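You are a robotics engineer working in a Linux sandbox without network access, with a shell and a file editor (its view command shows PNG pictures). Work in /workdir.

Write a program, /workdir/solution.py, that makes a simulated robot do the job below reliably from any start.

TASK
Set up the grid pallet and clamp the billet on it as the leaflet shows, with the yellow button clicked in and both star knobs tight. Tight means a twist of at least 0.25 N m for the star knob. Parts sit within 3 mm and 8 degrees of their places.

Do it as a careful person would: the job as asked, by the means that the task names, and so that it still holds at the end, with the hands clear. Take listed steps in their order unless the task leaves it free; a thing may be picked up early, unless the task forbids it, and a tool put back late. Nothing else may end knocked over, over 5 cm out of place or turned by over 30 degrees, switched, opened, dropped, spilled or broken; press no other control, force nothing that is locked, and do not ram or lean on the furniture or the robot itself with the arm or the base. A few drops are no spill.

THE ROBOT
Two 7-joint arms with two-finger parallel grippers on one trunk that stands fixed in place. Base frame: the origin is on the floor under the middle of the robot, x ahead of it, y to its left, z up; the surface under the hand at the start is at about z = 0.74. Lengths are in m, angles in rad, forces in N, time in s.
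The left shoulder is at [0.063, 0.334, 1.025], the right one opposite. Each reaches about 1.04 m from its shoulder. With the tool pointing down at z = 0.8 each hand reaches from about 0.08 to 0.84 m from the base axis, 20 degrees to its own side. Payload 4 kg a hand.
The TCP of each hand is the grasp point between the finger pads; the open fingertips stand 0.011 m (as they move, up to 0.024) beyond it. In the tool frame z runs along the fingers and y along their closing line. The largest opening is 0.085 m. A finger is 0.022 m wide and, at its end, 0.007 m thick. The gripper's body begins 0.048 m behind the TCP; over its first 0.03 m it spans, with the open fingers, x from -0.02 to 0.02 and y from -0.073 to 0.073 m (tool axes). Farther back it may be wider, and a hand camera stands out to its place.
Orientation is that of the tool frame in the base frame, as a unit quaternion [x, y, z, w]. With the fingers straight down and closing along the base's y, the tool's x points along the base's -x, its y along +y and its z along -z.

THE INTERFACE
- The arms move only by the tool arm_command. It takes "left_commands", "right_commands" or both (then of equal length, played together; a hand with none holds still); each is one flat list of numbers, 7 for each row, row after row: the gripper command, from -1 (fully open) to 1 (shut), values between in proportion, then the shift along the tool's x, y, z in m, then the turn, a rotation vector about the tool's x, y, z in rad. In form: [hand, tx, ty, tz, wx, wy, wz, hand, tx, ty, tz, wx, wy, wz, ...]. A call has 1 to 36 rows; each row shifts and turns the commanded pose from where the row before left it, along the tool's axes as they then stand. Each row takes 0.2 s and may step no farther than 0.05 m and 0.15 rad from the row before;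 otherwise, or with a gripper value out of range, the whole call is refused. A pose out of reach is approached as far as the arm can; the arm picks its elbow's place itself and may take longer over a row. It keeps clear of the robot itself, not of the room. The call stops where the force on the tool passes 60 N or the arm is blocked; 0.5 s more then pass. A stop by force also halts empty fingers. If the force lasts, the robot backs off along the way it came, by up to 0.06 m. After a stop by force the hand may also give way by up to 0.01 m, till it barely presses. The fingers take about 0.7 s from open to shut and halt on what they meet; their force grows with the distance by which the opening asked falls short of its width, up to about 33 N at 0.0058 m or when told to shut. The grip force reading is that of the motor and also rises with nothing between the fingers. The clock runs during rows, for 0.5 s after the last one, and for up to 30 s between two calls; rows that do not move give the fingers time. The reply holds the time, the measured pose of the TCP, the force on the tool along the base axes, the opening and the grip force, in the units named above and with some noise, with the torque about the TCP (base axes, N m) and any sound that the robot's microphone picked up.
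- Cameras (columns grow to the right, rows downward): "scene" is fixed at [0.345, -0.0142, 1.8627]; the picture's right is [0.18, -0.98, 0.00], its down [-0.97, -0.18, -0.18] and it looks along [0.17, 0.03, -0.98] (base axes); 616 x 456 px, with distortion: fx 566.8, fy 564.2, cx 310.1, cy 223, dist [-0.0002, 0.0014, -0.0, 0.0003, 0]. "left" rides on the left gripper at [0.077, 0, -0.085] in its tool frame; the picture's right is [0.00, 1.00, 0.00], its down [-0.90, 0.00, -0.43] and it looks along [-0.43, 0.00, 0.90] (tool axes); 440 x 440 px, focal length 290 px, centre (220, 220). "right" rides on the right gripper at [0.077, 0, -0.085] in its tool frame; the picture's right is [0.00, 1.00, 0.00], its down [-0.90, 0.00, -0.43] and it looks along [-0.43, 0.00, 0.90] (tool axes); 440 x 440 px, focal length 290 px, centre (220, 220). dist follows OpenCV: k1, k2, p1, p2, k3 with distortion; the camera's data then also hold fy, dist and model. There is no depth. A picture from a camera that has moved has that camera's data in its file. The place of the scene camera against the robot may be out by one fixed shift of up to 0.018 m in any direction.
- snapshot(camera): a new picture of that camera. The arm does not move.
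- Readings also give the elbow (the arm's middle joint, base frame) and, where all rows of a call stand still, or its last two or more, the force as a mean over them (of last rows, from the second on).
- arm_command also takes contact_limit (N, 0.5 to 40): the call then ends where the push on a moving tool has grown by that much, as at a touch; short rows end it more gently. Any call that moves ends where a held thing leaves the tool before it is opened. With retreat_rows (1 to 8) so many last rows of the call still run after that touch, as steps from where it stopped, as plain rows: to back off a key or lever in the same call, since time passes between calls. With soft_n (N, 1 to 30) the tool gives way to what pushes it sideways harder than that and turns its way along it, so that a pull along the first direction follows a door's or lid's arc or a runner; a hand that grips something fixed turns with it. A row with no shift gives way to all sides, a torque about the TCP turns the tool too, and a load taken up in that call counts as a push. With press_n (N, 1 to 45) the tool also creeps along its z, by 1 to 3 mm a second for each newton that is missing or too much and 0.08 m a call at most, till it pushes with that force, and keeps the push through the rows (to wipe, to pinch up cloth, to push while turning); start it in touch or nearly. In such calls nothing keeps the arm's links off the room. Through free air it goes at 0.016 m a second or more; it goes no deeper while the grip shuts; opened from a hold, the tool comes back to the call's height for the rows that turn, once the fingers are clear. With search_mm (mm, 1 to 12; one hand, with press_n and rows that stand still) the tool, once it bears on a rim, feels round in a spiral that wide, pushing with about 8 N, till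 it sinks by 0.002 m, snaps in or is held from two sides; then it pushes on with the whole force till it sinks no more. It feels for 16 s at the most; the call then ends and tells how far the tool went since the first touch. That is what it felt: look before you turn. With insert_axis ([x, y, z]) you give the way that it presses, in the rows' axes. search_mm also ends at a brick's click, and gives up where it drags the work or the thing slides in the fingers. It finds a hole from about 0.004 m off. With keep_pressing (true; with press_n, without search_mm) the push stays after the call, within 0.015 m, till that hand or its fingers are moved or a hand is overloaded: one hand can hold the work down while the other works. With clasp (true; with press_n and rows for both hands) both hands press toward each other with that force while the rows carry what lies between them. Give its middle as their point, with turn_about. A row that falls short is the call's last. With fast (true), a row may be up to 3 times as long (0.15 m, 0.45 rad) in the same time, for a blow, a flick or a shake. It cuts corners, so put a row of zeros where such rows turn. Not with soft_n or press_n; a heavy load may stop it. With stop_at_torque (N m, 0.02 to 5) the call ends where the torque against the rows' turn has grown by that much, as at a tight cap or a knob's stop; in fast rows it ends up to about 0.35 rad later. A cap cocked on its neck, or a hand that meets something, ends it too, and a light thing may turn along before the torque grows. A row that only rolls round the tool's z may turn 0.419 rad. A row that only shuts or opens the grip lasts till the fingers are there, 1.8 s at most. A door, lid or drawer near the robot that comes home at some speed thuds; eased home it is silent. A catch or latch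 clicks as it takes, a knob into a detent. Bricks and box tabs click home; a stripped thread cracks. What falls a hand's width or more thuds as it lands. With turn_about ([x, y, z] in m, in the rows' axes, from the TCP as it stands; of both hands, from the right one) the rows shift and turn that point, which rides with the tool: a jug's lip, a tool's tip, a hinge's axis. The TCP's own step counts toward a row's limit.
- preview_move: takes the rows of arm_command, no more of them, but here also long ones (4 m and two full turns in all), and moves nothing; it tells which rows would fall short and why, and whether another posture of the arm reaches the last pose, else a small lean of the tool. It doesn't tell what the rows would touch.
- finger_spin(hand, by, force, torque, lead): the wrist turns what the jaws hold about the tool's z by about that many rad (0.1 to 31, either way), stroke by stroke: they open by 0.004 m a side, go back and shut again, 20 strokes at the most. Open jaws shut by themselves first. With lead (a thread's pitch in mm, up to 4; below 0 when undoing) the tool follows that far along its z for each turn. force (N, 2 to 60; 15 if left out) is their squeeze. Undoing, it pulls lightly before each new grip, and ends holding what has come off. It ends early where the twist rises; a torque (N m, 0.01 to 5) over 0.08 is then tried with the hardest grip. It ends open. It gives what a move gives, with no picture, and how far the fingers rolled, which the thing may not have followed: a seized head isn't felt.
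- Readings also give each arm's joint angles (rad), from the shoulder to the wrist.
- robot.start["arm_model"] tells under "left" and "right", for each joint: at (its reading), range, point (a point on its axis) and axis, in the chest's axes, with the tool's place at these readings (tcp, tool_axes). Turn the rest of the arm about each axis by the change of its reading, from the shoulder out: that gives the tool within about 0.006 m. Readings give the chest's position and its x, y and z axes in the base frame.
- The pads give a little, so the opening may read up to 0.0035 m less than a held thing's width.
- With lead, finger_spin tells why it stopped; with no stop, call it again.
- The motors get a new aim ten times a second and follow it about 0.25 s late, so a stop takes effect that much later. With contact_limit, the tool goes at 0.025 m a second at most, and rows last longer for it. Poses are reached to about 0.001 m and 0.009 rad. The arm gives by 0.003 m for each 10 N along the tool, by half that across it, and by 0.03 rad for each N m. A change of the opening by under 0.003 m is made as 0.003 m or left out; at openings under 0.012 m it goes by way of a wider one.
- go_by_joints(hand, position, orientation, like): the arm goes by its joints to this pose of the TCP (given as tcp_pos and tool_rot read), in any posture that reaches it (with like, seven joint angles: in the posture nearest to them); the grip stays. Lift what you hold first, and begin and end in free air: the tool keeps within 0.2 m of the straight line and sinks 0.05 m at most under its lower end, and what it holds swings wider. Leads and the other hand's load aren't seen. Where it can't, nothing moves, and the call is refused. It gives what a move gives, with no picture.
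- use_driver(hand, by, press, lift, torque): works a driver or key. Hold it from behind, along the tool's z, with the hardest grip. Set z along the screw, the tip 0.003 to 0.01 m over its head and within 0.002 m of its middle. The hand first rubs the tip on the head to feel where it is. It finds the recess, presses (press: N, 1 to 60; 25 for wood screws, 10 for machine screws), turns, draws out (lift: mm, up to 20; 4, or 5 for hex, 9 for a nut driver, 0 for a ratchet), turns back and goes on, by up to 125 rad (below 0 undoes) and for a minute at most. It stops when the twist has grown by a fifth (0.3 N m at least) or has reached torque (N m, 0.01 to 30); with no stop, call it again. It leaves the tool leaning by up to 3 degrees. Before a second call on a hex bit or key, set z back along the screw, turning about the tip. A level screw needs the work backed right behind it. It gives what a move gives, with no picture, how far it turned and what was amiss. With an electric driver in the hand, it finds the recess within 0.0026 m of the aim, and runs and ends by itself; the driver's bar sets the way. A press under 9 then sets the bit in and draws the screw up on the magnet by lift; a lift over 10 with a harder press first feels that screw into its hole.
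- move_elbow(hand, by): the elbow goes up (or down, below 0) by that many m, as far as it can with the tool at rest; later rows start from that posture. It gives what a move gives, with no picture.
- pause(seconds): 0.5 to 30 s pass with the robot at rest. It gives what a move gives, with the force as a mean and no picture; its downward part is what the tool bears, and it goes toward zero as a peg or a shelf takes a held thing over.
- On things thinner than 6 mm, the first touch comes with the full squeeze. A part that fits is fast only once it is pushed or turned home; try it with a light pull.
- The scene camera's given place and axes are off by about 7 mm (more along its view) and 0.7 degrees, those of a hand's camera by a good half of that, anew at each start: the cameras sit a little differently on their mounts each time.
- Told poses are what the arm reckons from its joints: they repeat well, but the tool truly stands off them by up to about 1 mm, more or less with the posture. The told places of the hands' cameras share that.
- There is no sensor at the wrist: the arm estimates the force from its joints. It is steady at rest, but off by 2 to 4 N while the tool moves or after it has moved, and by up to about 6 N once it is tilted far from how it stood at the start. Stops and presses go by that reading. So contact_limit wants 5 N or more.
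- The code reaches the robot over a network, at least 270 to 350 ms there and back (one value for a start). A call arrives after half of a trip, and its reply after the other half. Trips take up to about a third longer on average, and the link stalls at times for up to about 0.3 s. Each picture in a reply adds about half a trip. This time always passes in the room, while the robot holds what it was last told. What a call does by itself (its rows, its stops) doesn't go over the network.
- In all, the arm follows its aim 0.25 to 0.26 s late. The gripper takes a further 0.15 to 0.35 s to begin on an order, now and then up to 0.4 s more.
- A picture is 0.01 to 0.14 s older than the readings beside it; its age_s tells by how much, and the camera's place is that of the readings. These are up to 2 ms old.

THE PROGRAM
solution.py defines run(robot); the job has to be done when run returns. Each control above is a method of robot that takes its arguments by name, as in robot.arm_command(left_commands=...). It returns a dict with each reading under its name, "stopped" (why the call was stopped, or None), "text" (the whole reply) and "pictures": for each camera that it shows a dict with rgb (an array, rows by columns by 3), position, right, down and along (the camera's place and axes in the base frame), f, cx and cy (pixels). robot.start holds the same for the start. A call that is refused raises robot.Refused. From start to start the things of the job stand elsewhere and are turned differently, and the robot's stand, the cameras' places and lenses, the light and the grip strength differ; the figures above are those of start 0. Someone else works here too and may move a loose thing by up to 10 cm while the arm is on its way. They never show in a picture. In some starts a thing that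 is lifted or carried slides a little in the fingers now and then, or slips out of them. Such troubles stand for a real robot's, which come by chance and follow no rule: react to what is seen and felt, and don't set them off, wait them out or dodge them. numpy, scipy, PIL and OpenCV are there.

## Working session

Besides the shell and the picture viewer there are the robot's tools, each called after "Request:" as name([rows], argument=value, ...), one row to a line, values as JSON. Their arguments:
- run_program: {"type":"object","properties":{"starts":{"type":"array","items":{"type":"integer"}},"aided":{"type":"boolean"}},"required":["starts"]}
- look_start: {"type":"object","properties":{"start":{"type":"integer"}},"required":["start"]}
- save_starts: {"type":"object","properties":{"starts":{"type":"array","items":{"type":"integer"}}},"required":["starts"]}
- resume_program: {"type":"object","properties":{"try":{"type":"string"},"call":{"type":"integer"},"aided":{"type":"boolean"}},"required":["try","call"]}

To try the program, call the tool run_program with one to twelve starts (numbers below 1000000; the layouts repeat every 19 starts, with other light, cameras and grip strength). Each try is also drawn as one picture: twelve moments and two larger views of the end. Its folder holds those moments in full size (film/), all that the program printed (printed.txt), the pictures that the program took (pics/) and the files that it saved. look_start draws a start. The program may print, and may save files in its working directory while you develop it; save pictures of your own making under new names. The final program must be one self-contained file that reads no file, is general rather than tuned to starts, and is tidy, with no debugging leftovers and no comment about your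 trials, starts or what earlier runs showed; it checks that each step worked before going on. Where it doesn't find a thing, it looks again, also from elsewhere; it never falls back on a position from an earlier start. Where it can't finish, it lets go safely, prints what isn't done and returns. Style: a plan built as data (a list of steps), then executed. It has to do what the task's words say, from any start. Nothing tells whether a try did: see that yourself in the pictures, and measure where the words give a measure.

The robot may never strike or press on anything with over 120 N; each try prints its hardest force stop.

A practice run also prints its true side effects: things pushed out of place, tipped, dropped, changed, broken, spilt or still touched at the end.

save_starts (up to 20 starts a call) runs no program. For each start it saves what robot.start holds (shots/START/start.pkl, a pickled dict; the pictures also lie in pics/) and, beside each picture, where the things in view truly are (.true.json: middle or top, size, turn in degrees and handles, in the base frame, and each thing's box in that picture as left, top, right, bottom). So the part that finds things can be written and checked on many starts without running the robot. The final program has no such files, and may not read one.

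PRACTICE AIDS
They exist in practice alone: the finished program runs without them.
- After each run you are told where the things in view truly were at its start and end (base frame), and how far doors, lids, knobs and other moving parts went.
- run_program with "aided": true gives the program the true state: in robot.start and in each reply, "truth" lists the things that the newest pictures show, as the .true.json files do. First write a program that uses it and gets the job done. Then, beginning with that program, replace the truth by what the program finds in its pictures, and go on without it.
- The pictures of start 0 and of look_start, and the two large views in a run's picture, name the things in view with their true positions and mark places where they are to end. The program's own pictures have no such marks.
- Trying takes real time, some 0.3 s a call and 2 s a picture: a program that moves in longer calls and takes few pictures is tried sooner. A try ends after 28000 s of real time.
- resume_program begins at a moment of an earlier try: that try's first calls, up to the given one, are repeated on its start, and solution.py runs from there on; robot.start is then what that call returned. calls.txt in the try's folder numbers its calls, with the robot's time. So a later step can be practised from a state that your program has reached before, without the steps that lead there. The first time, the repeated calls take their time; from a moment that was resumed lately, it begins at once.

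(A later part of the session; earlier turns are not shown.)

```bash
cd /workdir; sed -n 301,700p src/f_job.py; cat devhooks.py
```

```text
        arm.travel(arm.clear_above(planned, relief), relief)
        views.append(arm.look())
        self.sight(thing, views)
        thing.pose = like_pose(thing.kind, thing.pose, hop.source)
        tool = thing.pose @ hop.grip
        if not is_near(tool, planned, 0.006, 0.2):
            raise Mishap(f"the {thing.kind.name} lies otherwise than it seemed")
        way = arm.way_down(tool, relief)
        depth = thing.corners[:, 2].max() - apply(tool, arm.points)[:, 2].min() + 3 * MM
        over = raised(tool, depth) if len(way) == 2 else tool @ flat(0, 0, -0.025)
        if not arm.feel(way[:-1] + [over]):
            arm.home_in(over, min(0.8 * MM, (arm.opening - hop.width) / 4))
            arm.feel([tool])
        if arm.pose[2, 3] > tool[2, 3] + 2.5 * MM:
            raise Mishap(f"the fingers met something beside the {thing.kind.name}", tool)
        arm.set_opening(0)
        if abs(arm.width - hop.width + MM) > 4 * MM:
            arm.set_opening(opening_for(hop.width))
            raise Mishap(f"the grip on the {thing.kind.name} failed", tool)
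        held = inv(arm.pose) @ thing.pose
        off_centre = apply(held, thing.shape.centre) - apply(inv(hop.grip), thing.shape.centre)
        arm.load, arm.held = thing, shifted(held, -Y * off_centre[1])
        if arm.rise(self.relief()):
            self.let_go()
            raise Mishap(f"the {thing.kind.name} doesn't come free", tool)

    def let_go(self):
        """Opens the fingers a little and draws them up."""
        arm = self.arm
        arm.load = None
        arm.set_opening(opening_for(arm.width + MM))
        arm.follow(arm.way_up(self.relief()), 0.015)

    def lower(self, pose, drop=0.0):
        """Sets the load down on the table, or wherever it comes to bear."""
        arm, relief = self.arm, self.relief()
        arm.travel(arm.clear_above(raised(pose, drop) @ inv(arm.held), relief), relief)
        self.refit_load(arm.look())
        arm.feel(arm.way_down(raised(pose, drop or -2 * MM) @ inv(arm.held), relief), force=6)

    def insert(self, hop, step):
        """Brings the load along the step's way into its seat."""
        arm, relief = self.arm, self.relief()
        seat = at_height(inv(self.pallet.pose) @ hop.target, step.seat[2, 3])
        start, depth = np.add(step.way[0], [0, 0, 4]), max(step.proud, hop.drop / MM)

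        def tool_at(*offset):
            return self.pallet.pose @ shifted(seat, np.multiply(offset, MM)) @ inv(arm.held)

        def measure():
            view = arm.look()
            self.refit_load(view)
            self.refit_pallet([view])

        def is_in():
            log("seated at", (arm.pose - tool_at(0, 0, 0))[:3, 3] * 1000)  #DEV
            return arm.pose[2, 3] < tool_at(0, 0, depth + 2.7)[2, 3]

        arm.travel(arm.clear_above(tool_at(*start), relief), relief)
        measure()
        if arm.feel([at_height(tool_at(*start), arm.aim[2, 3]), tool_at(*start)]):
            raise Mishap(f"the {step.kind.name} met something on its way down", arm.pose)
        for _ in range(3):
            measure()
            for offset in step.way:
                arm.feel([tool_at(*offset)], force=8)
            if len(step.way) == 1:
                arm.home_in(tool_at(*step.way[0]))
            bottom = tool_at(*step.way[-1][:2], hop.drop / MM or depth - 1.5)
            arm.feel([bottom], 0.002, 6)
            if not is_in():
                arm.feel_to(bottom[2, 3], 0.0015, 12)
            if not is_in():
                arm.feel_round()
            if is_in() or arm.feel_to(tool_at(*start)[2, 3], force=12):
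                return
            arm.follow([tool_at(*start)], 0.01)
        raise Mishap(f"the {step.kind.name} doesn't go in", arm.pose)

    def recover(self, hop, step):
        """Frees the hand after a mishap: a load that it still holds goes back where it came from."""
        arm, thing = self.arm, self.arm.load
        over_seat = thing and hop.last and norm((thing.pose - hop.target)[:2, 3]) < 0.015
        with suppress(Mishap):
            if thing and arm.width > 4 * MM:
                if not arm.rise(self.relief()):
                    self.lower(hop.source)
                self.let_go()
        if arm.load and arm.width > 4 * MM:
            with suppress(Mishap):
                arm.feel_to(TABLE_Z)
            self.let_go()
        elif arm.load and over_seat:
            thing.pose = self.resting_pose(step, hop.target)
        elif arm.load:
            self.lose(thing)
        arm.load = None
        arm.rise(self.relief(wary=True), 20)

    def hop(self, step, thing, hop):
        """Moves a part one hop nearer to the step's place."""
        log_hop(step, thing, hop)  #DEV
        self.take_arm(hop.hand).snapped = False
        try:
            self.pick_up(thing, hop)
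            if hop.last:
                self.insert(hop, step)
                thing.pose = self.resting_pose(step, thing.pose)
            else:
                self.lower(hop.target, hop.drop)
                thing.pose = hop.target
            self.let_go()
        except Mishap as mishap:
            self.note(step, mishap)
            self.recover(hop, step)

    def match_seat(self, thing, step, views, freedom):
        """The best fit of a part to the views, starting from the poses that it may have in its seat."""
        seat = like_pose(thing.kind, self.pallet.pose @ step.seat, thing.pose)
        turns = np.arange(4) * np.pi / 12 if thing.kind is KNOB else [0]
        heights = {0, step.proud * MM, max(0, round((thing.pose - seat)[2, 3], 3))}
        match = max((fit(thing.shape, seat @ flat(0, 0, height, turn), views, freedom, (8, 6, 4, 3, 2, 1.5), self.besides(thing))
                     for height, turn in product(heights, turns)), key=lambda match: match.evidence)
        log_fit("placed e%.0f" % match.evidence, thing.kind, seat, match, views)  #DEV
        return match

    def confirm(self, thing, step):
        """Looks whether a part sits as the step wants it, and again from other sides in case of doubt."""
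        views = [self.arm.look()]
        for doubt, tolerance in ((False, 2 * MM), (True, 3 * MM)):
            if doubt or not views[0].shows(thing.centre):
                views += self.look_round(thing.centre, 0.18, self.arm.hand)
            self.refit_pallet(views)
            match = self.match_seat(thing, step, views, SLIDE)
            if doubt:
                leaning = self.match_seat(thing, step, views, FREE)
                match = leaning if leaning.support > match.support + 0.06 else match
            if match.support > 0.45 and self.sits(step, match.pose, tolerance):
                seat = self.pallet.pose @ step.seat
                height = np.clip((match.pose - seat)[2, 3], 0, step.proud * MM)
                thing.pose = frame(match.pose[:3, :3], raised(seat, height)[:3, 3])
                thing.steps += (step,)
                return
        thing.steps = ()
        if match.support > 0.45:
            thing.pose = match.pose
        else:
            self.sight(thing, views)
        raise Mishap(f"the {thing.kind.name} doesn't sit right")

    def hover(self, thing, point, opening, tilts):
        """Brings the handiest arm over a point of a part; gives the pose that has the fingertips there."""
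        turns = [tool_rotation(yaw, tilt) for yaw, tilt in product(np.arange(24) * np.pi / 12, tilts)]
        tools = np.array([frame(turn, point - turn @ [-0.009 * (turn[2, 0] > 0.1), 0, fingertip(opening)])
                          for turn in turns])
        costs = np.array([strain(posture(hand, tools)) + 0.2 * norm(tools - arm.aim, axis=(1, 2))
                          for hand, arm in self.arms.items()])
        costs += 3 * tools[:, 2, 0] + Relief(self.besides(thing)).crowding(tools, opening) + self.shyness(tools)
        if not np.isfinite(costs).any():
            raise Mishap(f"the fingers can't get at the {thing.kind.name}")
        hand_index, index = np.unravel_index(costs.argmin(), costs.shape)
        arm, relief, on_thing = self.take_arm(HANDS[hand_index]), self.relief(), inv(thing.pose) @ tools[index]
        arm.opening = opening_for(opening + 0.008)
        arm.travel(arm.clear_above(tools[index], relief), relief)
        if thing.steps:
            self.refit_pallet([arm.look()])
        tool = thing.pose @ on_thing
        arm.home_in(arm.way_down(tool, relief)[0])
        return tool

    def make_room(self, thing):
        """Looks again at a part that the fingers can't get round, and pushes it to where there is more room."""
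        before = thing.pose
        self.sight(thing, self.look_round(thing.centre, 0.2))
        if not is_near(like_pose(thing.kind, thing.pose, before), before, 0.004, 0.2):
            return
        relief, body = Relief(self.besides(thing), 0), apply(thing.pose, thing.shape.solids[0].edges[:, :3])
        middle = body.mean(0)

        def room(way):
            gaps = relief.gaps([flat(*way * length) for length in (0.01, 0.02, 0.03)], body)
            return (gaps > -2 * MM).sum() - norm(middle + 0.03 * way - 0.5 * X)

        for way in sorted((rot(Z * turn * np.pi / 8) @ X for turn in range(16)), key=room, reverse=True):
            in_line = body[abs((body - middle) @ np.cross(way, Z)) < 0.014]
            behind = middle + way * (((in_line - middle) @ way).min() - 0.017)
            with suppress(Mishap):
                tool = self.hover(thing, behind, 0, (0, 0.25, 0.5, 0.75))
                self.arm.set_opening(0)
                if not self.arm.feel(self.arm.way_down(tool, self.relief())):
                    self.arm.feel([shifted(tool, 0.04 * way)], force=6)
                self.arm.rise(self.relief(), 20)
                break
        self.lose(thing)

    def mount(self, step):
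        if not self.part_at(step):
            if not self.loose(step.kind) and not self.search_for(step.kind):
                raise Mishap(f"no {step.kind.name} is to be seen")
            if plan := self.plan(step):
                self.hop(step, *plan)
            else:
                self.make_room(self.loose(step.kind)[0])
        if thing := self.part_at(step):
            self.confirm(thing, step)

    def click(self, step):
        """Pushes the button home with the tips of the shut fingers."""
        thing = self.part_at(step)
        tool = self.hover(thing, apply(thing.pose, Z * 0.015), 0, (0, 0.25, 0.5, 0.75))
        self.arm.set_opening(0)
        self.arm.feel([raised(tool, -0.004)], force=6)
        for force in (20, 36):
            self.arm.feel_to(tool[2, 3] - 0.04, 0.0015, force)
            log("click", (self.arm.pose - tool)[:3, 3] * 1000, [arm.snapped for arm in self.arms.values()])  #DEV
            if any(arm.snapped for arm in self.arms.values()):
                break
        self.arm.follow([raised(tool, 0.025)], 0.015)
        self.arm.set_opening(0.04)
        self.confirm(thing, step)

    def tighten(self, step):
        """Turns the knob down till it hardly yields any more to a firm twist."""
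        thing = self.part_at(step)
        tool = self.hover(thing, apply(thing.pose, Z * 0.005), 0.035, (0,))
        try:
            if self.arm.feel([tool]):
                raise Mishap("the fingers met something beside the knob", tool)
            self.arm.home_in(tool)
            spins = (self.arm.spin(TORQUE) for _ in range(8))
            if not any(rolled < 1.2 and twist > TIGHT for rolled, twist in spins):
                raise Mishap("the knob doesn't get tight")
        finally:
            self.arm.set_opening(0.055)
            self.arm.rise(self.relief(), 20)
        self.confirm(thing, step)

    def check_seats(self):
        """Looks at the pallet from three sides: the steps of a part that has left its seat are undone."""
        views = self.look_round(self.pallet.centre, 0.25, self.arm.hand)
        self.refit_pallet(views)
        for thing in [thing for thing in self.things[1:] if thing.steps]:
            match = self.match_seat(thing, thing.steps[-1], views, SLIDE)
            if match.evidence < -15 or match.support > 0.6 and not self.sits(thing.steps[-1], match.pose, 3.5 * MM):
                print(f"a {thing.kind.name} has left its seat")
                self.lose(thing)

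    def inspect(self, step):
        self.check_seats()
        if not self.lost:
            self.pallet.steps += (step,)

    def note(self, step, mishap):
        print(f"{step}: {mishap}")
        log_mishap(mishap)  #DEV
        if mishap.tool is not None:
            self.shunned.append(mishap.tool)

    def find_lost(self):
        while self.lost:
            kind, point = self.lost.pop()
            if kind is PALLET:
                self.find_pallet(self.survey())
            else:
                self.search_for(kind, point)

    def work(self):
        """Does the steps in their order, each as often as it takes, within reason."""
        attempts = Counter()
        if not dev_begin(self):  #DEV
            self.take_stock()
        while self.pending and attempts[self.pending[0]] < ATTEMPTS:
            step = self.pending[0]
            attempts[step] += 1
            if dev_step(self, step, attempts[step]): break  #DEV
            try:
                self.find_lost()
                getattr(self, step.action)(step)
            except Mishap as mishap:
                self.note(step, mishap)
        self.check_seats()

    def withdraw(self):
        """Parks the arm at work with its fingers open; the other one is parked already."""
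        with suppress(Mishap):
            self.arm.rise(self.relief(wary=True), 20)
            self.arm.opening = FULL_OPENING
            self.park()


def like_pose(kind, pose, like):
    """Of the poses in which a part looks the same as in this one, the one most like another."""
    if kind.symmetry == 0:
        return frame(turn_onto(like[:3, 2], pose[:3, 2]) @ like[:3, :3], pose[:3, 3])
    return max(pose @ spins_of(kind), key=lambda other: np.sum(other[:3, :3] * like[:3, :3]))


def run(robot):
    robot = dev_robot(robot)  #DEV
    job = Job(robot)
    try:
        job.work()
    except Mishap as mishap:
        print(mishap)
    job.withdraw()
    for step in job.pending:
        print("not done:", step)
    dev_end(job)  #DEV

# ---- development hooks
import pickle, time, os, sys
np.set_printoptions(precision=3, suppress=True, linewidth=220)
LOGF = open('log.txt', 'w') if DEV_RUN else sys.stdout
VIEWS, FITS = [], []
def fmt(a):
    if isinstance(a, (float, np.floating)): return '%.3f' % a
    return str(a)
def log(*a):
    if a[0] in ('travel','elbow'): a = ('   c',) + a
    LOGF.write(' '.join(map(fmt, a)) + '\n'); LOGF.flush()
NCALL = [0]
def log_move(arm, goal, n, options):
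    e = arm.pose
    o = {k: v for k, v in options.items() if k != 'insert_axis'}
    txt = arm.reply['text'].split('\n')
    extra = [l for l in txt if not l.startswith(('left_', 'right_', 'time_s', 'chest', 'left joints', 'right joints', 'left joint', 'right joint'))]
    log('   c%d t%.0f' % (NCALL[0], arm.reply['time_s']), arm.hand[0], 'n%d' % n, o or '', 'err', np.round((e - goal)[:3, 3] * 1000, 1), np.round(rotvec(e[:3, :3] @ goal[:3, :3].T) * 1000).astype(int), 'F', arm.reading('force').round(0), 'w%.1f' % (arm.reading('width') * 1000), 'q', arm.joints.round(1), ' | '.join(extra).replace('the force on the tool changed by as much as was asked','touch').split('; the commanded pose')[0].replace('stopped in row','row')[:400])
def log_view(arm, view):
    view.index = len(VIEWS); VIEWS.append(dict(hand=arm.hand, opening=float(arm.reading('width')), mount=arm.mount, lens=view.lens, call=NCALL[0]))
def log_things(things):
    for t in things: log('  ', t.kind.name, t.centre, 'tilt %.0f yaw %.0f s%.2f' % (np.degrees(np.arccos(t.pose[2, 2].clip(-1, 1))), np.degrees(yaw_of(t.pose)), t.support))
def log_fit(label, kind, prior, match, views, axes=np.eye(4)):
    c = kind.shape.centre
    d = (apply(match.pose, c) - apply(prior, c)) @ axes[:3, :3]
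    r = rotvec(match.pose[:3, :3] @ prior[:3, :3].T) @ axes[:3, :3]
    log(' fit#%d' % len(FITS), label, kind.name, 's%.2f' % match.support, 'd', (d * 1000).round(1), 'r', np.degrees(r).round(1))
    FITS.append(dict(label=label, kind=kind.name, prior=prior, pose=match.pose, views=[v.index for v in views], things=pack(JOB[0].things)))
    pickle.dump((VIEWS, FITS), open('fits.pkl', 'wb'))
def log_hop(step, thing, hop):
    log('HOP c%d' % NCALL[0], step.kind.name, step.place, hop.hand, 'last' if hop.last else 'stop', 'cost %.1f' % hop.cost, 'from', thing.centre, np.degrees(tool_angles((hop.source @ hop.grip)[:3, :3])).round(), 'to', hop.target[:3, 3], np.degrees(tool_angles((hop.target @ hop.grip)[:3, :3])).round(), 'w%.0f' % (hop.width * 1000))
def pack(things): return [(t.kind.name, t.pose, t.support, tuple(ALL.index(s) for s in t.steps if s)) for t in things]
def unpack(things): return [Thing({k.name: k for k in KINDS}[n], p, s, tuple(ALL[i] for i in st)) for n, p, s, st in things]
ALL = list(PLAN)
PLAN[:] = [ALL[i] for i in ONLY] if ONLY else ALL[:LAST]
JOB = []
class Counting:
    def __init__(s, robot): s._r = robot
    def __getattr__(s, name):
        a = getattr(s._r, name)
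        if not callable(a) or name == 'Refused': return a
        def f(*args, **kw):
            NCALL[0] += 1
            return a(*args, **kw)
        return f
def dev_robot(robot):
    r = Counting(robot)
    if RESUME:
        r.start = robot.pause(seconds=0.5); r.start['pictures'] = {h: dict(position=(0, 0, 0)) for h in HANDS}
    return r
def dev_begin(job):
    JOB.append(job)
    JOB.append(time.time())
    if RESUME:
        st = pickle.loads(RESUME); job.things = unpack(st['things']); NCALL[0] = st['call'] + 1
        for h, arm in job.arms.items(): arm.mount[:] = st['mounts'][h]; arm.opening = st['grips'][h]
        job.lost = [({k.name: k for k in KINDS}[n], p) for n, p in st['lost']]
        for h, arm in job.arms.items(): arm.aim = st['aims'][h]; arm.lens = st['lens'][h]
        job.arm = job.arms[st['hand']]; job.shunned = st['shunned']
        return True
def dev_step(job, step, attempt):
    index = ALL.index(step)
    if attempt == 1:
        log('STEP', index, step, 'call', NCALL[0], 'real %.0f' % (time.time() - JOB[1])); MISHAPS[0] = 0
    pickle.dump(dict(things=pack(job.things), call=NCALL[0], hand=job.arm.hand, shunned=job.shunned, mounts={h: a.mount for h, a in job.arms.items()}, grips={h: a.opening for h, a in job.arms.items()}, lens={h: a.lens for h, a in job.arms.items()}, aims={h: a.aim for h, a in job.arms.items()}, lost=[(k.name, p) for k, p in job.lost]), open('state%02d%s.pkl' % (index, 'abcdefghijklmnopqrstuvwxyz'[attempt - 1] if attempt > 1 else ''), 'wb'))
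    return MISHAPS[0] >= MAXM or time.time() - JOB[1] > MAXT
MISHAPS = [0]
def log_mishap(m):
    log('MISHAP', m); MISHAPS[0] += 1
def dev_end(job):
    log('END real %.0f' % (time.time() - JOB[1]))
    pickle.dump(dict(things=pack(job.things), mounts={h: a.mount for h, a in job.arms.items()}), open('state99.pkl', 'wb'))
    pickle.dump((VIEWS, FITS), open('fits.pkl', 'wb'))

_plan = Job.plan
def plan_forced(job, step):
    if ALL.index(step) in FORCE:
        FORCE.remove(ALL.index(step)); log('FORCED'); return None
    T = time.time(); r = _plan(job, step)
    if not r: log('NO WAY', '%.0fs' % (time.time() - T))
    return r
Job.plan = plan_forced
```

```bash
cd /workdir; cat lg.sh; for s in 0 2 12 13 14 16 17 18; do echo "== $s"; grep -hE "MISHAP|^click|END|NO WAY|spin" runs/023_start$s/log.txt | cut -c1-230; done
```

```text
#!/bin/bash
# lg.sh run [from-step-regex]: condensed log
f=runs/$1/log.txt
sed -n "/${2:-STEP}/,\$p" $f | grep -v '^   c' | grep -v 'pallet pallet s0.[89]' | uniq | cut -c1-${W:-150}
== 0
MISHAP the button lies otherwise than it seemed
click [-0.099  0.26   0.039] [False, True]
   c513 t1188 l n0 {'spin': 16.755} err [0. 0. 0.] [0 0 0] F [-1.  0.  1.] w54.0 q [-0.1  1.  -0.7  1.2  0.6  1.2  2.8] fingers rolled: 16.755 | strokes: 6
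   c514 t1249 l n0 {'spin': 12.566} err [0. 0. 0.] [0 0 0] F [-1.  2.  3.] w53.6 q [-0.1  1.  -0.8  1.2  0.7  1.2  2.8] fingers rolled: 12.566 | strokes: 5
   c515 t1306 l n0 {'spin': 8.727} err [0. 0. 0.] [0 0 0] F [-2.  2.  0.] w53.3 q [-0.2  0.9 -0.6  1.2  0.5  1.2  2.1] fingers rolled: 8.727 | strokes: 5 | stopped: it turns too hard, or the strokes slip, at about 0.36 N m
   c516 t1320 l n0 {'spin': 0.017} err [0. 0. 0.] [0 0 0] F [-0.  2.  2.] w49.1 q [-0.1  0.9 -0.7  1.2  0.6  1.2  2.4] fingers rolled: 0.017 | strokes: 2 | stopped: the twist at the wrist rose to the torque asked for
   c527 t1408 r n0 {'spin': 14.835} err [0. 0. 0.] [0 0 0] F [-1.  0.  1.] w54.0 q [ 0.9  0.9 -0.7  1.3  0.6  1.2  2.9] fingers rolled: 14.835 | strokes: 6
   c528 t1469 r n0 {'spin': 12.566} err [0. 0. 0.] [0 0 0] F [-1.  1. -1.] w53.6 q [ 0.9  0.9 -0.7  1.3  0.6  1.1  2.9] fingers rolled: 12.566 | strokes: 5
   c529 t1538 r n0 {'spin': 11.449} err [0. 0. 0.] [0 0 0] F [-2. -0. -0.] w53.6 q [ 0.7  0.8 -0.3  1.3  0.2  1.1  1.5] fingers rolled: 11.449 | strokes: 6 | stopped: the twist at the wrist rose to the torque asked for
   c530 t1552 r n0 {'spin': 0.017} err [0. 0. 0.] [0 0 0] F [-1.  1. -1.] w48.8 q [ 0.7  0.8 -0.3  1.3  0.3  1.1  1.6] fingers rolled: 0.017 | strokes: 2 | stopped: the twist at the wrist rose to the torque asked for
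END real 2372
== 2
MISHAP the button slipped out of the fingers
click [ 0.157 -0.045 -0.148] [False, True]
   c516 t1202 r n0 {'spin': 15.708} err [0. 0. 0.] [0 0 0] F [1. 1. 2.] w49.2 q [ 0.9  0.9 -0.6  1.2  0.5  1.2  2.8] fingers rolled: 15.708 | strokes: 6
   c517 t1264 r n0 {'spin': 12.566} err [0. 0. 0.] [0 0 0] F [0. 1. 2.] w49.2 q [ 0.8  0.9 -0.6  1.2  0.5  1.2  2.9] fingers rolled: 12.566 | strokes: 5
   c518 t1331 r n0 {'spin': 10.088} err [0. 0. 0.] [0 0 0] F [ 2. -0.  3.] w49.2 q [ 0.5  0.9  0.2  1.2 -0.1  1.1 -0.1] fingers rolled: 10.088 | strokes: 6 | stopped: the twist at the wrist rose to the torque asked for
   c519 t1343 r n0 {'spin': 0.017} err [0. 0. 0.] [0 0 0] F [1. 0. 2.] w49.2 q [ 0.5  0.9  0.1  1.2 -0.1  1.1  0. ] fingers rolled: 0.017 | strokes: 2 | stopped: the twist at the wrist rose to the torque asked for
   c527 t1420 r n0 {'spin': 16.057} err [0. 0. 0.] [0 0 0] F [-0.  1.  3.] w50.0 q [ 0.8  0.8 -0.7  1.4  0.6  1.1  2.9] fingers rolled: 16.057 | strokes: 6
   c528 t1482 r n0 {'spin': 12.566} err [0. 0. 0.] [0 0 0] F [ 0. -0.  2.] w49.2 q [ 0.8  0.8 -0.8  1.4  0.6  1.1  2.9] fingers rolled: 12.566 | strokes: 5
   c529 t1550 r n0 {'spin': 10.088} err [0. 0. 0.] [0 0 0] F [0. 0. 2.] w49.2 q [ 0.4  0.7  0.   1.4 -0.   1.   0.3] fingers rolled: 10.088 | strokes: 6 | stopped: the twist at the wrist rose to the torque asked for
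   c530 t1563 r n0 {'spin': 0.017} err [0. 0. 0.] [0 0 0] F [1. 1. 4.] w49.2 q [ 0.4  0.7 -0.   1.4  0.   1.   0.4] fingers rolled: 0.017 | strokes: 2 | stopped: the twist at the wrist rose to the torque asked for
END real 2339
== 12
click [ 0.087  0.227 -0.078] [False, True]
   c444 t984 r n0 {'spin': 13.614} err [0. 0. 0.] [0 0 0] F [-1. -1. -0.] w48.8 q [ 0.7  0.9 -0.6  1.1  0.5  1.2  2.8] fingers rolled: 13.614 | strokes: 5
   c445 t1046 r n0 {'spin': 12.566} err [0. 0. 0.] [0 0 0] F [0. 0. 1.] w48.8 q [ 0.7  0.9 -0.6  1.2  0.5  1.2  2.8] fingers rolled: 12.566 | strokes: 5
   c446 t1135 r n0 {'spin': 11.851} err [0. 0. 0.] [0 0 0] F [-1.  0.  1.] w48.8 q [ 0.3  0.9  0.2  1.1 -0.2  1.2 -0.4] fingers rolled: 11.851 | strokes: 6 | stopped: it turns too hard, or the strokes slip, at about 0.35 N m
   c447 t1148 r n0 {'spin': 0.017} err [0. 0. 0.] [0 0 0] F [ 1. -0.  0.] w55.2 q [ 0.4  0.9  0.2  1.1 -0.2  1.2 -0.3] fingers rolled: 0.017 | strokes: 2 | stopped: the twist at the wrist rose to the torque asked for
   c454 t1225 r n0 {'spin': 16.406} err [0. 0. 0.] [0 0 0] F [-0.  0.  1.] w54.0 q [ 0.7  0.9 -0.8  1.4  0.6  1.2  2.9] fingers rolled: 16.406 | strokes: 6
   c455 t1287 r n0 {'spin': 12.566} err [0. 0. 0.] [0 0 0] F [0. 1. 1.] w48.8 q [ 0.7  0.9 -0.8  1.4  0.6  1.2  2.9] fingers rolled: 12.566 | strokes: 5
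   c456 t1357 r n0 {'spin': 10.088} err [0. 0. 0.] [0 0 0] F [1. 1. 1.] w48.8 q [ 0.3  0.8  0.   1.3 -0.   1.1  0.2] fingers rolled: 10.088 | strokes: 6 | stopped: the twist at the wrist rose to the torque asked for
   c457 t1370 r n0 {'spin': 0.017} err [0. 0. 0.] [0 0 0] F [-1.  0.  1.] w48.8 q [ 0.3  0.8 -0.   1.3 -0.   1.1  0.3] fingers rolled: 0.017 | strokes: 2 | stopped: the twist at the wrist rose to the torque asked for
END real 2036
== 13
MISHAP the rest pad slipped out of the fingers
MISHAP the rest pad doesn't sit right
MISHAP the rest pad isn't where it was
MISHAP the rest pad slipped out of the fingers
MISHAP the rest pad slipped out of the fingers
click [ 0.09   0.177 -1.147] [False, True]
MISHAP the fingers met something beside the side jaw
   c574 t1349 r n0 {'spin': 15.708} err [0. 0. 0.] [0 0 0] F [ 2.  2. -2.] w49.6 q [ 0.9  0.9 -0.6  1.2  0.5  1.2  2.9] fingers rolled: 15.708 | strokes: 6
   c575 t1411 r n0 {'spin': 12.566} err [0. 0. 0.] [0 0 0] F [ 3.  3. -0.] w48.8 q [ 0.9  0.9 -0.6  1.1  0.5  1.2  2.9] fingers rolled: 12.566 | strokes: 5
   c576 t1492 r n0 {'spin': 10.228} err [0. 0. 0.] [0 0 0] F [2. 1. 0.] w48.8 q [ 0.4  0.9  0.3  1.1 -0.2  1.1 -0.5] fingers rolled: 10.228 | strokes: 6 | stopped: the twist at the wrist rose to the torque asked for
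   c577 t1504 r n0 {'spin': 0.035} err [0. 0. 0.] [0 0 0] F [3. 2. 0.] w48.8 q [ 0.5  0.9  0.3  1.1 -0.2  1.1 -0.4] fingers rolled: 0.035 | strokes: 2 | stopped: the twist at the wrist rose to the torque asked for
   c586 t1585 r n0 {'spin': 16.581} err [0. 0. 0.] [0 0 0] F [ 2.  2. -0.] w55.6 q [ 0.8  0.8 -0.8  1.5  0.6  1.1  2.9] fingers rolled: 16.581 | strokes: 6
   c587 t1648 r n0 {'spin': 12.566} err [0. 0. 0.] [0 0 0] F [2. 2. 0.] w56.4 q [ 0.8  0.8 -0.8  1.5  0.6  1.1  2.9] fingers rolled: 12.566 | strokes: 5
   c588 t1705 r n0 {'spin': 8.762} err [0. 0. 0.] [0 0 0] F [ 2.  2. -1.] w56.4 q [ 0.7  0.8 -0.5  1.5  0.4  1.   2. ] fingers rolled: 8.762 | strokes: 5 | stopped: the twist at the wrist rose to the torque asked for
   c589 t1717 r n0 {'spin': 0.035} err [0. 0. 0.] [0 0 0] F [ 2.  3. -0.] w55.6 q [ 0.7  0.8 -0.5  1.4  0.4  1.   2. ] fingers rolled: 0.035 | strokes: 2 | stopped: the twist at the wrist rose to the torque asked for
END real 2392
== 14
click [ 0.775 -0.246 -0.415] [False, True]
MISHAP the washer isn't where it was
   c475 t1119 r n0 {'spin': 15.01} err [0. 0. 0.] [0 0 0] F [-1. -1.  0.] w50.0 q [ 0.8  0.9 -0.7  1.3  0.6  1.1  3. ] fingers rolled: 15.01 | strokes: 6
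   c476 t1182 r n0 {'spin': 12.566} err [0. 0. 0.] [0 0 0] F [-1. -0. -1.] w50.0 q [ 0.8  0.9 -0.7  1.3  0.6  1.1  3. ] fingers rolled: 12.566 | strokes: 5
   c477 t1251 r n0 {'spin': 10.996} err [0. 0. 0.] [0 0 0] F [-2.  1. -2.] w50.0 q [ 0.5  0.8 -0.2  1.3  0.2  1.   1.1] fingers rolled: 10.996 | strokes: 6 | stopped: the twist at the wrist rose to the torque asked for
   c478 t1264 r n0 {'spin': 0.017} err [0. 0. 0.] [0 0 0] F [-0. -1. -1.] w48.8 q [ 0.5  0.8 -0.2  1.3  0.2  1.   1.2] fingers rolled: 0.017 | strokes: 2 | stopped: the twist at the wrist rose to the torque asked for
   c486 t1341 r n0 {'spin': 15.01} err [0. 0. 0.] [0 0 0] F [-2.  0. -2.] w55.5 q [ 0.6  0.8 -0.8  1.4  0.6  1.1  2.9] fingers rolled: 15.01 | strokes: 6
   c487 t1402 r n0 {'spin': 12.566} err [0. 0. 0.] [0 0 0] F [ 1.  1. -1.] w55.3 q [ 0.6  0.8 -0.8  1.5  0.6  1.1  2.9] fingers rolled: 12.566 | strokes: 5
   c488 t1480 r n0 {'spin': 10.996} err [0. 0. 0.] [0 0 0] F [-0.  0. -0.] w55.3 q [ 0.2  0.7 -0.   1.4  0.   1.   0.3] fingers rolled: 10.996 | strokes: 7 | stopped: the twist at the wrist rose to the torque asked for
   c489 t1492 r n0 {'spin': 0.017} err [0. 0. 0.] [0 0 0] F [-2. -1. -1.] w53.5 q [ 0.2  0.7 -0.   1.4  0.   1.   0.4] fingers rolled: 0.017 | strokes: 2 | stopped: the twist at the wrist rose to the torque asked for
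END real 2351
== 16
click [ 0.703  0.25  -0.179] [False, True]
   c433 t977 r n0 {'spin': 13.963} err [0. 0. 0.] [0 0 0] F [ 1.  2. -1.] w49.1 q [ 0.9  0.8 -0.7  1.4  0.6  1.1  3. ] fingers rolled: 13.963 | strokes: 5
   c434 t1038 r n0 {'spin': 12.566} err [0. 0. 0.] [0 0 0] F [ 0.  2. -1.] w49.1 q [ 0.9  0.8 -0.8  1.4  0.6  1.1  3. ] fingers rolled: 12.566 | strokes: 5
   c435 t1115 r n0 {'spin': 12.095} err [0. 0. 0.] [0 0 0] F [ 1.  1. -2.] w50.4 q [ 0.6  0.8 -0.3  1.4  0.2  1.   1.3] fingers rolled: 12.095 | strokes: 6 | stopped: the twist at the wrist rose to the torque asked for
   c436 t1128 r n0 {'spin': 0.017} err [0. 0. 0.] [0 0 0] F [ 1. -0. -2.] w50.4 q [ 0.6  0.8 -0.3  1.4  0.2  1.   1.4] fingers rolled: 0.017 | strokes: 2 | stopped: the twist at the wrist rose to the torque asked for
   c453 t1215 r n0 {'spin': 14.835} err [0. 0. 0.] [0 0 0] F [ 1.  1. -0.] w56.1 q [ 0.8  0.8 -0.9  1.6  0.7  1.1  3. ] fingers rolled: 14.835 | strokes: 6
   c454 t1276 r n0 {'spin': 12.566} err [0. 0. 0.] [0 0 0] F [ 1.  2. -0.] w57.1 q [ 0.8  0.8 -0.9  1.6  0.7  1.1  3. ] fingers rolled: 12.566 | strokes: 5
   c455 t1347 r n0 {'spin': 11.886} err [0. 0. 0.] [0 0 0] F [ 1.  1. -0.] w56.5 q [ 0.6  0.7 -0.5  1.6  0.4  1.   1.9] fingers rolled: 11.886 | strokes: 6 | stopped: the twist at the wrist rose to the torque asked for
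   c456 t1360 r n0 {'spin': 0.017} err [0. 0. 0.] [0 0 0] F [ 1.  1. -0.] w50.4 q [ 0.6  0.7 -0.6  1.6  0.4  1.   2.1] fingers rolled: 0.017 | strokes: 2 | stopped: the twist at the wrist rose to the torque asked for
END real 2080
== 17
MISHAP the rest pad slipped out of the fingers
click [ 0.269 -0.15  -2.28 ] [False, True]
MISHAP the billet slipped out of the fingers
MISHAP the fingers met something beside the side jaw
   c505 t1153 r n0 {'spin': 14.835} err [0. 0. 0.] [0 0 0] F [-1.  2.  0.] w54.3 q [ 0.5  0.9 -0.6  1.1  0.5  1.2  2.8] fingers rolled: 14.835 | strokes: 6
   c506 t1214 r n0 {'spin': 12.566} err [0. 0. 0.] [0 0 0] F [-0. -0. -1.] w54.0 q [ 0.6  0.9 -0.6  1.1  0.5  1.2  2.8] fingers rolled: 12.566 | strokes: 5
   c507 t1285 r n0 {'spin': 11.449} err [0. 0. 0.] [0 0 0] F [ 0.  1. -0.] w49.3 q [ 0.4  0.9 -0.3  1.1  0.2  1.2  1.5] fingers rolled: 11.449 | strokes: 6 | stopped: the twist at the wrist rose to the torque asked for
   c508 t1298 r n0 {'spin': 0.017} err [0. 0. 0.] [0 0 0] F [-1.  0. -2.] w49.3 q [ 0.4  0.9 -0.3  1.1  0.3  1.2  1.5] fingers rolled: 0.017 | strokes: 2 | stopped: the twist at the wrist rose to the torque asked for
   c516 t1371 r n0 {'spin': 13.614} err [0. 0. 0.] [0 0 0] F [-1.  1. -0.] w56.0 q [ 0.5  1.1 -0.4  0.6  0.3  1.5  2.7] fingers rolled: 13.614 | strokes: 5
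   c517 t1434 r n0 {'spin': 12.566} err [0. 0. 0.] [0 0 0] F [-1.  0. -0.] w56.8 q [ 0.5  1.1 -0.4  0.6  0.3  1.5  2.7] fingers rolled: 12.566 | strokes: 5
   c518 t1503 r n0 {'spin': 11.851} err [0. 0. 0.] [0 0 0] F [-1.  0. -0.] w56.0 q [ 0.5  1.1 -0.3  0.6  0.3  1.5  2.4] fingers rolled: 11.851 | strokes: 6 | stopped: the twist at the wrist rose to the torque asked for
   c519 t1526 r n0 {'spin': 0.017} err [0. 0. 0.] [0 0 0] F [-2.  1. -1.] w49.3 q [ 0.4  1.1  0.1  0.6 -0.1  1.5 -0.4] fingers rolled: 0.017 | strokes: 2 | stopped: the twist at the wrist rose to the torque asked for
END real 2302
== 18
MISHAP the stop pin slipped out of the fingers
click [-0.386  0.135 -0.284] [False, True]
MISHAP the side jaw slipped out of the fingers
   c512 t1180 r n0 {'spin': 16.581} err [0. 0. 0.] [0 0 0] F [ 1. -2.  3.] w49.2 q [ 0.7  1.1 -0.5  0.7  0.4  1.4  2.8] fingers rolled: 16.581 | strokes: 6
   c513 t1241 r n0 {'spin': 12.392} err [0. 0. 0.] [0 0 0] F [ 1. -0.  2.] w49.2 q [ 0.7  1.1 -0.4  0.7  0.4  1.4  2.7] fingers rolled: 12.392 | strokes: 5
   c514 t1296 r n0 {'spin': 8.919} err [0. 0. 0.] [0 0 0] F [ 2. -3.  2.] w49.2 q [ 0.6  1.1 -0.2  0.7  0.2  1.4  1.8] fingers rolled: 8.919 | strokes: 5 | stopped: the twist at the wrist rose to the torque asked for
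   c515 t1309 r n0 {'spin': 0.035} err [0. 0. 0.] [0 0 0] F [ 1. -3.  1.] w50.0 q [ 0.6  1.1 -0.3  0.7  0.2  1.4  1.9] fingers rolled: 0.035 | strokes: 2 | stopped: the twist at the wrist rose to the torque asked for
   c530 t1389 r n0 {'spin': 13.963} err [0. 0. 0.] [0 0 0] F [-0. -1.  2.] w54.0 q [ 0.7  0.9 -0.6  1.1  0.5  1.2  2.8] fingers rolled: 13.963 | strokes: 5
   c531 t1451 r n0 {'spin': 12.566} err [0. 0. 0.] [0 0 0] F [ 0. -4.  2.] w48.8 q [ 0.7  0.9 -0.6  1.1  0.5  1.2  2.8] fingers rolled: 12.566 | strokes: 5
   c532 t1529 r n0 {'spin': 12.113} err [0. 0. 0.] [0 0 0] F [ 0. -2.  1.] w48.8 q [ 0.5  0.9 -0.2  1.1  0.1  1.2  1. ] fingers rolled: 12.113 | strokes: 6 | stopped: the twist at the wrist rose to the torque asked for
   c533 t1543 r n0 {'spin': 0.297} err [0. 0. 0.] [0 0 0] F [ 2. -3.  1.] w48.8 q [ 0.5  0.9 -0.2  1.1  0.2  1.2  1.3] fingers rolled: 0.297 | strokes: 2 | stopped: the twist at the wrist rose to the torque asked for
END real 2449
```

```bash
cd /workdir; for s in 17 13 0; do echo "== $s"; sed -n '/STEP 9 /,/STEP 11/p' runs/023_start$s/log.txt | grep -vE "travel" | cut -c1-210 | tail -32; done; ls runs/023_start17; cat runs/023_start17/printed.txt
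```

```text
== 17
   c243 t541 l n5 {'contact_limit': 7} err [-0.4 -0.3 -0.3] [ 0 -2  4] F [ 2. -1.  2.] w19.9 q [ 0.1  1.3 -0.4  0.9 -0.6  1.2  2. ] 
 fit#71 held first button s0.50 d [ 0.1 -0.   0. ] r [ 0. -0.  0.]
 fit#72 held button s0.50 d [-0.   0.   0.4] r [0.  0.6 0. ]
 fit#73 pallet pallet s0.87 d [-0.3 -0.1 -0. ] r [-0.1  0.  -0. ]
   c245 t542 l n1 {'contact_limit': 8} err [-0.3 -0.4  0.1] [2 3 2] F [2. 0. 3.] w19.9 q [ 0.1  1.3 -0.4  0.9 -0.6  1.2  2. ] 
   c246 t544 l n5 {'contact_limit': 6} err [0.1 0.4 0.2] [1 2 4] F [1. 0. 2.] w19.9 q [ 0.1  1.3 -0.4  0.9 -0.6  1.2  2. ] 
seated at [0.126 0.368 4.178]
seated at [0.126 0.368 4.178]
seated at [0.126 0.368 4.178]
   c247 t546 l n1  err [0.1 0.1 0.1] [2 3 2] F [1. 0. 2.] w29.7 q [ 0.1  1.3 -0.4  0.9 -0.6  1.2  2. ] 
   c248 t548 l n3  err [0.4 0.3 0.1] [0 2 3] F [2. 0. 1.] w29.7 q [ 0.1  1.2 -0.4  1.  -0.6  1.2  2. ] 
 fit#74 pallet pallet s0.88 d [ 0.2 -0.1  0. ] r [ 0. -0.  0.]
 fit#75 placed e24 button s0.76 d [0.3 0.7 3.7] r [-0.  0.  1.]
STEP 10 click the button on G5 call 249 real 876
   c250 t555 l n23  err [-1.3 -1.2  1.3] [ 0  2 -1] F [ 1. -1.  1.] w29.7 q [ 0.3  0.2  0.4  1.6 -0.1  1.2  0.3] 
   c elbow [-0.089  0.244 -0.632  1.646  0.182  1.204 -0.356]
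   c252 t561 r n19  err [-0.3 -0.3 -0. ] [ 3  3 -2] F [-2.  0.  1.] w15.7 q [ 0.7  1.1 -0.4  0.8  0.4  1.3  0.9] 
 fit#76 pallet pallet s0.91 d [ 1.2 -0.7  1. ] r [ 0.2 -0.   0. ]
   c254 t563 r n1  err [ 0.3 -0.4 -0.8] [-1  3 -3] F [-1.  0. -0.] w15.7 q [ 0.7  1.1 -0.4  0.8  0.4  1.3  0.9] 
   c255 t564 r n1  err [0.6 0.7 0.9] [-1  2 -3] F [-1.  1.  0.] w15.7 q [ 0.7  1.1 -0.4  0.8  0.4  1.3  0.9] 
   c256 t565 r n1  err [ 0.5 -0.4  0.1] [-1  2 -3] F [-1.  1.  0.] w15.7 q [ 0.7  1.1 -0.4  0.8  0.4  1.3  0.9] 
   c257 t566 r n1  err [-1.   0.9 -0. ] [-1  3 -3] F [-2. -1.  1.] w15.7 q [ 0.7  1.1 -0.4  0.8  0.4  1.3  0.9] 
   c258 t567 r n1  err [ 0.6 -0.4  0.1] [-1  3 -3] F [-1. -1.  0.] w15.7 q [ 0.7  1.1 -0.4  0.8  0.4  1.3  0.9] 
   c259 t568 r n1  err [ 0.  -0.1 -0.1] [-1  3 -3] F [-1. -1.  0.] w0.0 q [ 0.7  1.1 -0.4  0.8  0.4  1.3  0.9] 
   c260 t570 r n4 {'contact_limit': 6} err [0.4 0.1 1.7] [-1  3 -3] F [-2.  0. -1.] w0.0 q [ 0.7  1.1 -0.4  0.8  0.4  1.3  0.9] heard: snap | row 4 (right hand): touch
   c261 t574 r n26 {'contact_limit': 20} err [ 0.2 -0.1 37.7] [-1  3 -3] F [-3.  1.  1.] w0.0 q [ 0.7  1.1 -0.4  0.8  0.4  1.3  0.9] row 11 (right hand): touch
click [ 0.269 -0.15  -2.28 ] [False, True]
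   c262 t575 r n2  err [-0.2 -0.1  0.2] [-1  2 -3] F [-2. -0.  1.] w0.0 q [ 0.7  1.1 -0.4  0.8  0.3  1.3  0.9] 
   c263 t576 r n1  err [-0.1  0.1 -0.2] [-1  3 -3] F [-2. -0.  1.] w40.0 q [ 0.7  1.1 -0.4  0.8  0.3  1.3  0.9] 
 fit#77 pallet pallet s0.93 d [-0.1 -0.2 -0.1] r [ 0.2  0.  -0. ]
 fit#78 placed e22 button s0.72 d [-0.2  0.1 -0.1] r [-0.   0.  -0.6]
STEP 11 inspect the pallet on the table call 264 real 905
== 13
seated at [-0.234  0.154  4.294]
seated at [-0.234  0.154  4.294]
seated at [-0.234  0.154  4.294]
   c345 t823 l n1  err [-0.2  0.2  0.2] [ 2 -3 -1] F [-1. -1.  2.] w29.2 q [-0.3  1.2 -0.4  0.9 -0.4  1.  -1.5] 
   c346 t825 l n3  err [-0.5  0.6 -0.1] [ 5 -3 -2] F [-1. -2.  0.] w29.2 q [-0.3  1.2 -0.4  0.9 -0.4  1.  -1.5] 
 fit#85 pallet pallet s0.82 d [ 0.1  0.5 -0.1] r [ 0.   0.  -0.1]
 fit#86 placed e29 button s0.80 d [-0.6 -2.   0.1] r [ 0.   0.  -0.2]
   c348 t832 l n20  err [0.3 0.1 0.7] [-5  4 -3] F [-0.  1. -2.] w84.8 q [-0.9  0.9 -0.1  0.7  0.4  1.3 -1.1] 
   c350 t835 l n9  err [ 0.6 -0.3  0.1] [-6  1  1] F [-1.  0. -0.] w84.8 q [-0.5  0.8 -0.4  1.2  0.5  0.8 -0.3] 
   c352 t838 l n11  err [-0.  -0.2 -0.1] [-4  1  0] F [-1. -1.  1.] w84.8 q [-0.3  1.2 -0.9  0.6  0.5  1.4  1.1] 
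 fit#87 pallet pallet s0.92 d [0.5 0.3 0.2] r [-0.2  0.2 -0. ]
 fit#88 placed e79 button s0.83 d [-0.1 -0.1  0.9] r [0.  0.  2.6]
 fit#89 placed e78 button s0.83 d [-0.1  0.1  1. ] r [0.6 0.1 3.2]
STEP 10 click the button on G5 call 353 real 1089
   c elbow [-0.422  1.108 -0.335  0.618 -0.091  1.323  1.306]
   c355 t848 l n21  err [-0.1  0.1 -1.2] [-1 -2  1] F [ 0. -0. -0.] w84.8 q [ 0.3  0.2  0.4  1.6 -0.1  1.2  0.3] 
   c356 t853 r n15  err [-1.4 -0.  -1.6] [-3  5  4] F [2. 1. 0.] w16.4 q [ 0.2  0.9  0.2  1.3 -0.1  1.   0.9] 
 fit#90 pallet pallet s0.92 d [-1.1 -0.6 -0.3] r [ 0.2 -0.1  0. ]
   c358 t855 r n1  err [-0.3  0.6 -0.6] [-6  7  1] F [2. 1. 0.] w16.4 q [ 0.2  0.9  0.2  1.3 -0.1  1.   0.9] 
   c359 t856 r n1  err [-0.1 -0.7 -1. ] [-6  7  1] F [2. 1. 0.] w16.4 q [ 0.2  0.9  0.2  1.3 -0.1  1.   0.9] 
   c360 t857 r n1  err [-0.1  0.6  0.8] [-6  7  1] F [3. 1. 0.] w16.4 q [ 0.2  0.9  0.2  1.3 -0.1  1.   0.9] 
   c361 t858 r n1  err [-0.3 -1.1 -0.5] [-6  7  1] F [2. 1. 0.] w16.4 q [ 0.2  0.9  0.2  1.3 -0.1  1.   0.9] 
   c362 t859 r n1  err [ 0.2  0.5 -0.2] [-6  7  1] F [2. 2. 1.] w16.4 q [ 0.2  0.9  0.2  1.3 -0.1  1.   0.9] 
   c363 t860 r n1  err [0.1 0.2 0.1] [1 1 1] F [1. 2. 1.] w0.0 q [ 0.2  0.9  0.2  1.3 -0.1  1.   0.9] 
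   c364 t862 r n4 {'contact_limit': 6} err [0.1 0.4 3.9] [ 0 -1  1] F [-0.  1.  6.] w0.0 q [ 0.2  0.9  0.2  1.3 -0.1  1.   0.9] 
   c365 t865 r n26 {'contact_limit': 20} err [ 0.  -0.  38.9] [-1  4  1] F [2. 1. 2.] w0.0 q [ 0.2  0.9  0.2  1.3 -0.1  1.   0.9] heard: snap | row 10 (right hand): touch
click [ 0.09   0.177 -1.147] [False, True]
   c366 t866 r n2  err [-0.4  0.1  0.6] [1 1 1] F [ 1.  1. -1.] w0.0 q [ 0.2  0.9  0.2  1.3 -0.1  1.   0.9] 
   c367 t868 r n1  err [-0.1  0.   0. ] [1 1 1] F [ 1.  1. -2.] w40.0 q [ 0.2  0.9  0.2  1.3 -0.1  1.   0.9] 
 fit#91 pallet pallet s0.94 d [ 0.3 -0.1  0. ] r [ 0.1 -0.2 -0.1]
 fit#92 placed e26 button s0.78 d [ 0.1 -0.2 -0.1] r [-0.   0.  -1.7]
STEP 11 inspect the pallet on the table call 368 real 1115
== 0
   c299 t688 l n36  err [ 0.5  0.3 -0. ] [ 5  2 -5] F [-3.  0.  2.] w19.6 q [-0.6  1.2  0.6  0.8 -1.1  1.5 -1.2] 
 fit#68 held button s0.67 d [0.2 0.2 0.4] r [-0.   0.2  0. ]
 fit#69 pallet pallet s0.90 d [-0.5 -0.8 -0.6] r [-0.  0. -0.]
   c301 t690 l n5 {'contact_limit': 7} err [-0.9 -0.5 -0.8] [-1 -1 -5] F [-2. -1.  1.] w19.6 q [-0.6  1.2  0.6  0.8 -1.1  1.4 -1.2] 
 fit#70 held button s0.63 d [-0.1  0.   0.2] r [-0.   0.1  0. ]
 fit#71 pallet pallet s0.90 d [-0.1  0.1 -0.1] r [-0.  -0.   0.1]
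   c303 t692 l n1 {'contact_limit': 8} err [ 0.4 -0.3  0.3] [ 0 -2 -5] F [-0. -1.  1.] w19.6 q [-0.6  1.2  0.6  0.8 -1.1  1.4 -1.2] 
   c304 t693 l n1  err [ 0.2 -0.2  0.1] [ 0 -2 -5] F [-1. -0.  2.] w19.6 q [-0.6  1.2  0.6  0.8 -1.1  1.4 -1.2] 
   c305 t695 l n5 {'contact_limit': 6} err [-0.1  0.6  0. ] [ 0 -2 -5] F [0. 0. 2.] w19.6 q [-0.6  1.2  0.6  0.8 -1.1  1.4 -1.2] 
seated at [-0.086  0.626  4.041]
seated at [-0.086  0.626  4.041]
seated at [-0.086  0.626  4.041]
   c306 t696 l n1  err [-0.   0.3  0.2] [ 0 -2 -5] F [0. 0. 2.] w28.4 q [-0.6  1.2  0.6  0.8 -1.1  1.4 -1.2] 
   c307 t698 l n3  err [0.8 0.1 0.9] [ 1 -3 -5] F [1. 1. 1.] w28.4 q [-0.6  1.2  0.6  0.8 -1.1  1.4 -1.2] 
 fit#72 pallet pallet s0.89 d [ 0.1 -0.1  0.2] r [-0.   0.1 -0.1]
 fit#73 placed e29 button s0.82 d [-0.4 -1.1  0.1] r [ 0. -0.  0.]
STEP 10 click the button on G5 call 308 real 987
   c elbow [-0.48   1.124  0.22   0.812 -0.752  1.332 -1.288]
   c310 t707 l n23  err [ 0.5 -0.4  1.6] [ 0 -2  3] F [-1.  1.  2.] w28.4 q [ 0.2  0.2  0.4  1.6 -0.1  1.2  0.3] 
   c elbow [-0.126  0.243 -0.597  1.651  0.183  1.197 -0.365]
   c312 t713 r n16  err [0.7 0.1 0.5] [ 2 -7  6] F [ 0.  0. -0.] w16.4 q [ 0.6  0.9 -0.4  1.2  0.4  1.1  0.7] 
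 fit#74 pallet pallet s0.92 d [-3.6  1.1  1. ] r [0. 0. 0.]
   c314 t715 r n1  err [ 0.2 -0.3 -0.1] [ 2 -7  5] F [ 0. -1. -1.] w16.4 q [ 0.6  0.9 -0.4  1.3  0.4  1.   0.7] 
   c315 t716 r n1  err [ 0.1 -0.  -0. ] [ 2 -7  5] F [ 0. -0. -1.] w0.0 q [ 0.6  0.9 -0.4  1.3  0.4  1.   0.7] 
   c316 t718 r n4 {'contact_limit': 6} err [-0.2  0.2  4.8] [ 2 -5  5] F [-0.  0.  1.] w0.0 q [ 0.6  0.9 -0.4  1.3  0.4  1.   0.7] row 4 (right hand): touch
   c317 t721 r n28 {'contact_limit': 20} err [-0.1  0.3 40. ] [ 2 -5  5] F [-1.  0.  1.] w0.0 q [ 0.6  0.9 -0.4  1.3  0.4  1.   0.7] heard: snap | row 10 (right hand): touch
click [-0.099  0.26   0.039] [False, True]
   c318 t722 r n2  err [ 0.4 -0.4 -1. ] [  3 -10   5] F [-1.  1. -1.] w0.0 q [ 0.6  0.9 -0.4  1.3  0.4  1.1  0.7] 
   c319 t724 r n1  err [0.3 0.  0. ] [ 2 -7  5] F [-1.  1. -1.] w40.0 q [ 0.6  0.9 -0.4  1.2  0.4  1.1  0.7] 
 fit#75 pallet pallet s0.95 d [ 0.1  0.2 -0.1] r [ 0. -0.  0.]
 fit#76 placed e26 button s0.78 d [ 0.1 -0.1 -0.1] r [-0.   0.   0.1]
STEP 11 inspect the pallet on the table call 320 real 1011
calls.txt
film
film.png
fits.pkl
log.txt
pics
printed.txt
solution.py
state00.pkl
state01.pkl
state02.pkl
state03.pkl
state03b.pkl
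state04.pkl
state05.pkl
state06.pkl
state07.pkl
state08.pkl
state09.pkl
state10.pkl
state11.pkl
state12.pkl
state12b.pkl
state13.pkl
state13b.pkl
state13c.pkl
state14.pkl
state15.pkl
state16.pkl
state17.pkl
state18.pkl
state19.pkl
state20.pkl
state21.pkl
state22.pkl
state99.pkl
mount the rest pad on E2: the rest pad slipped out of the fingers
mount the billet on the pads: the billet slipped out of the fingers
mount the side jaw on C1 and E1: the fingers met something beside the side jaw
```

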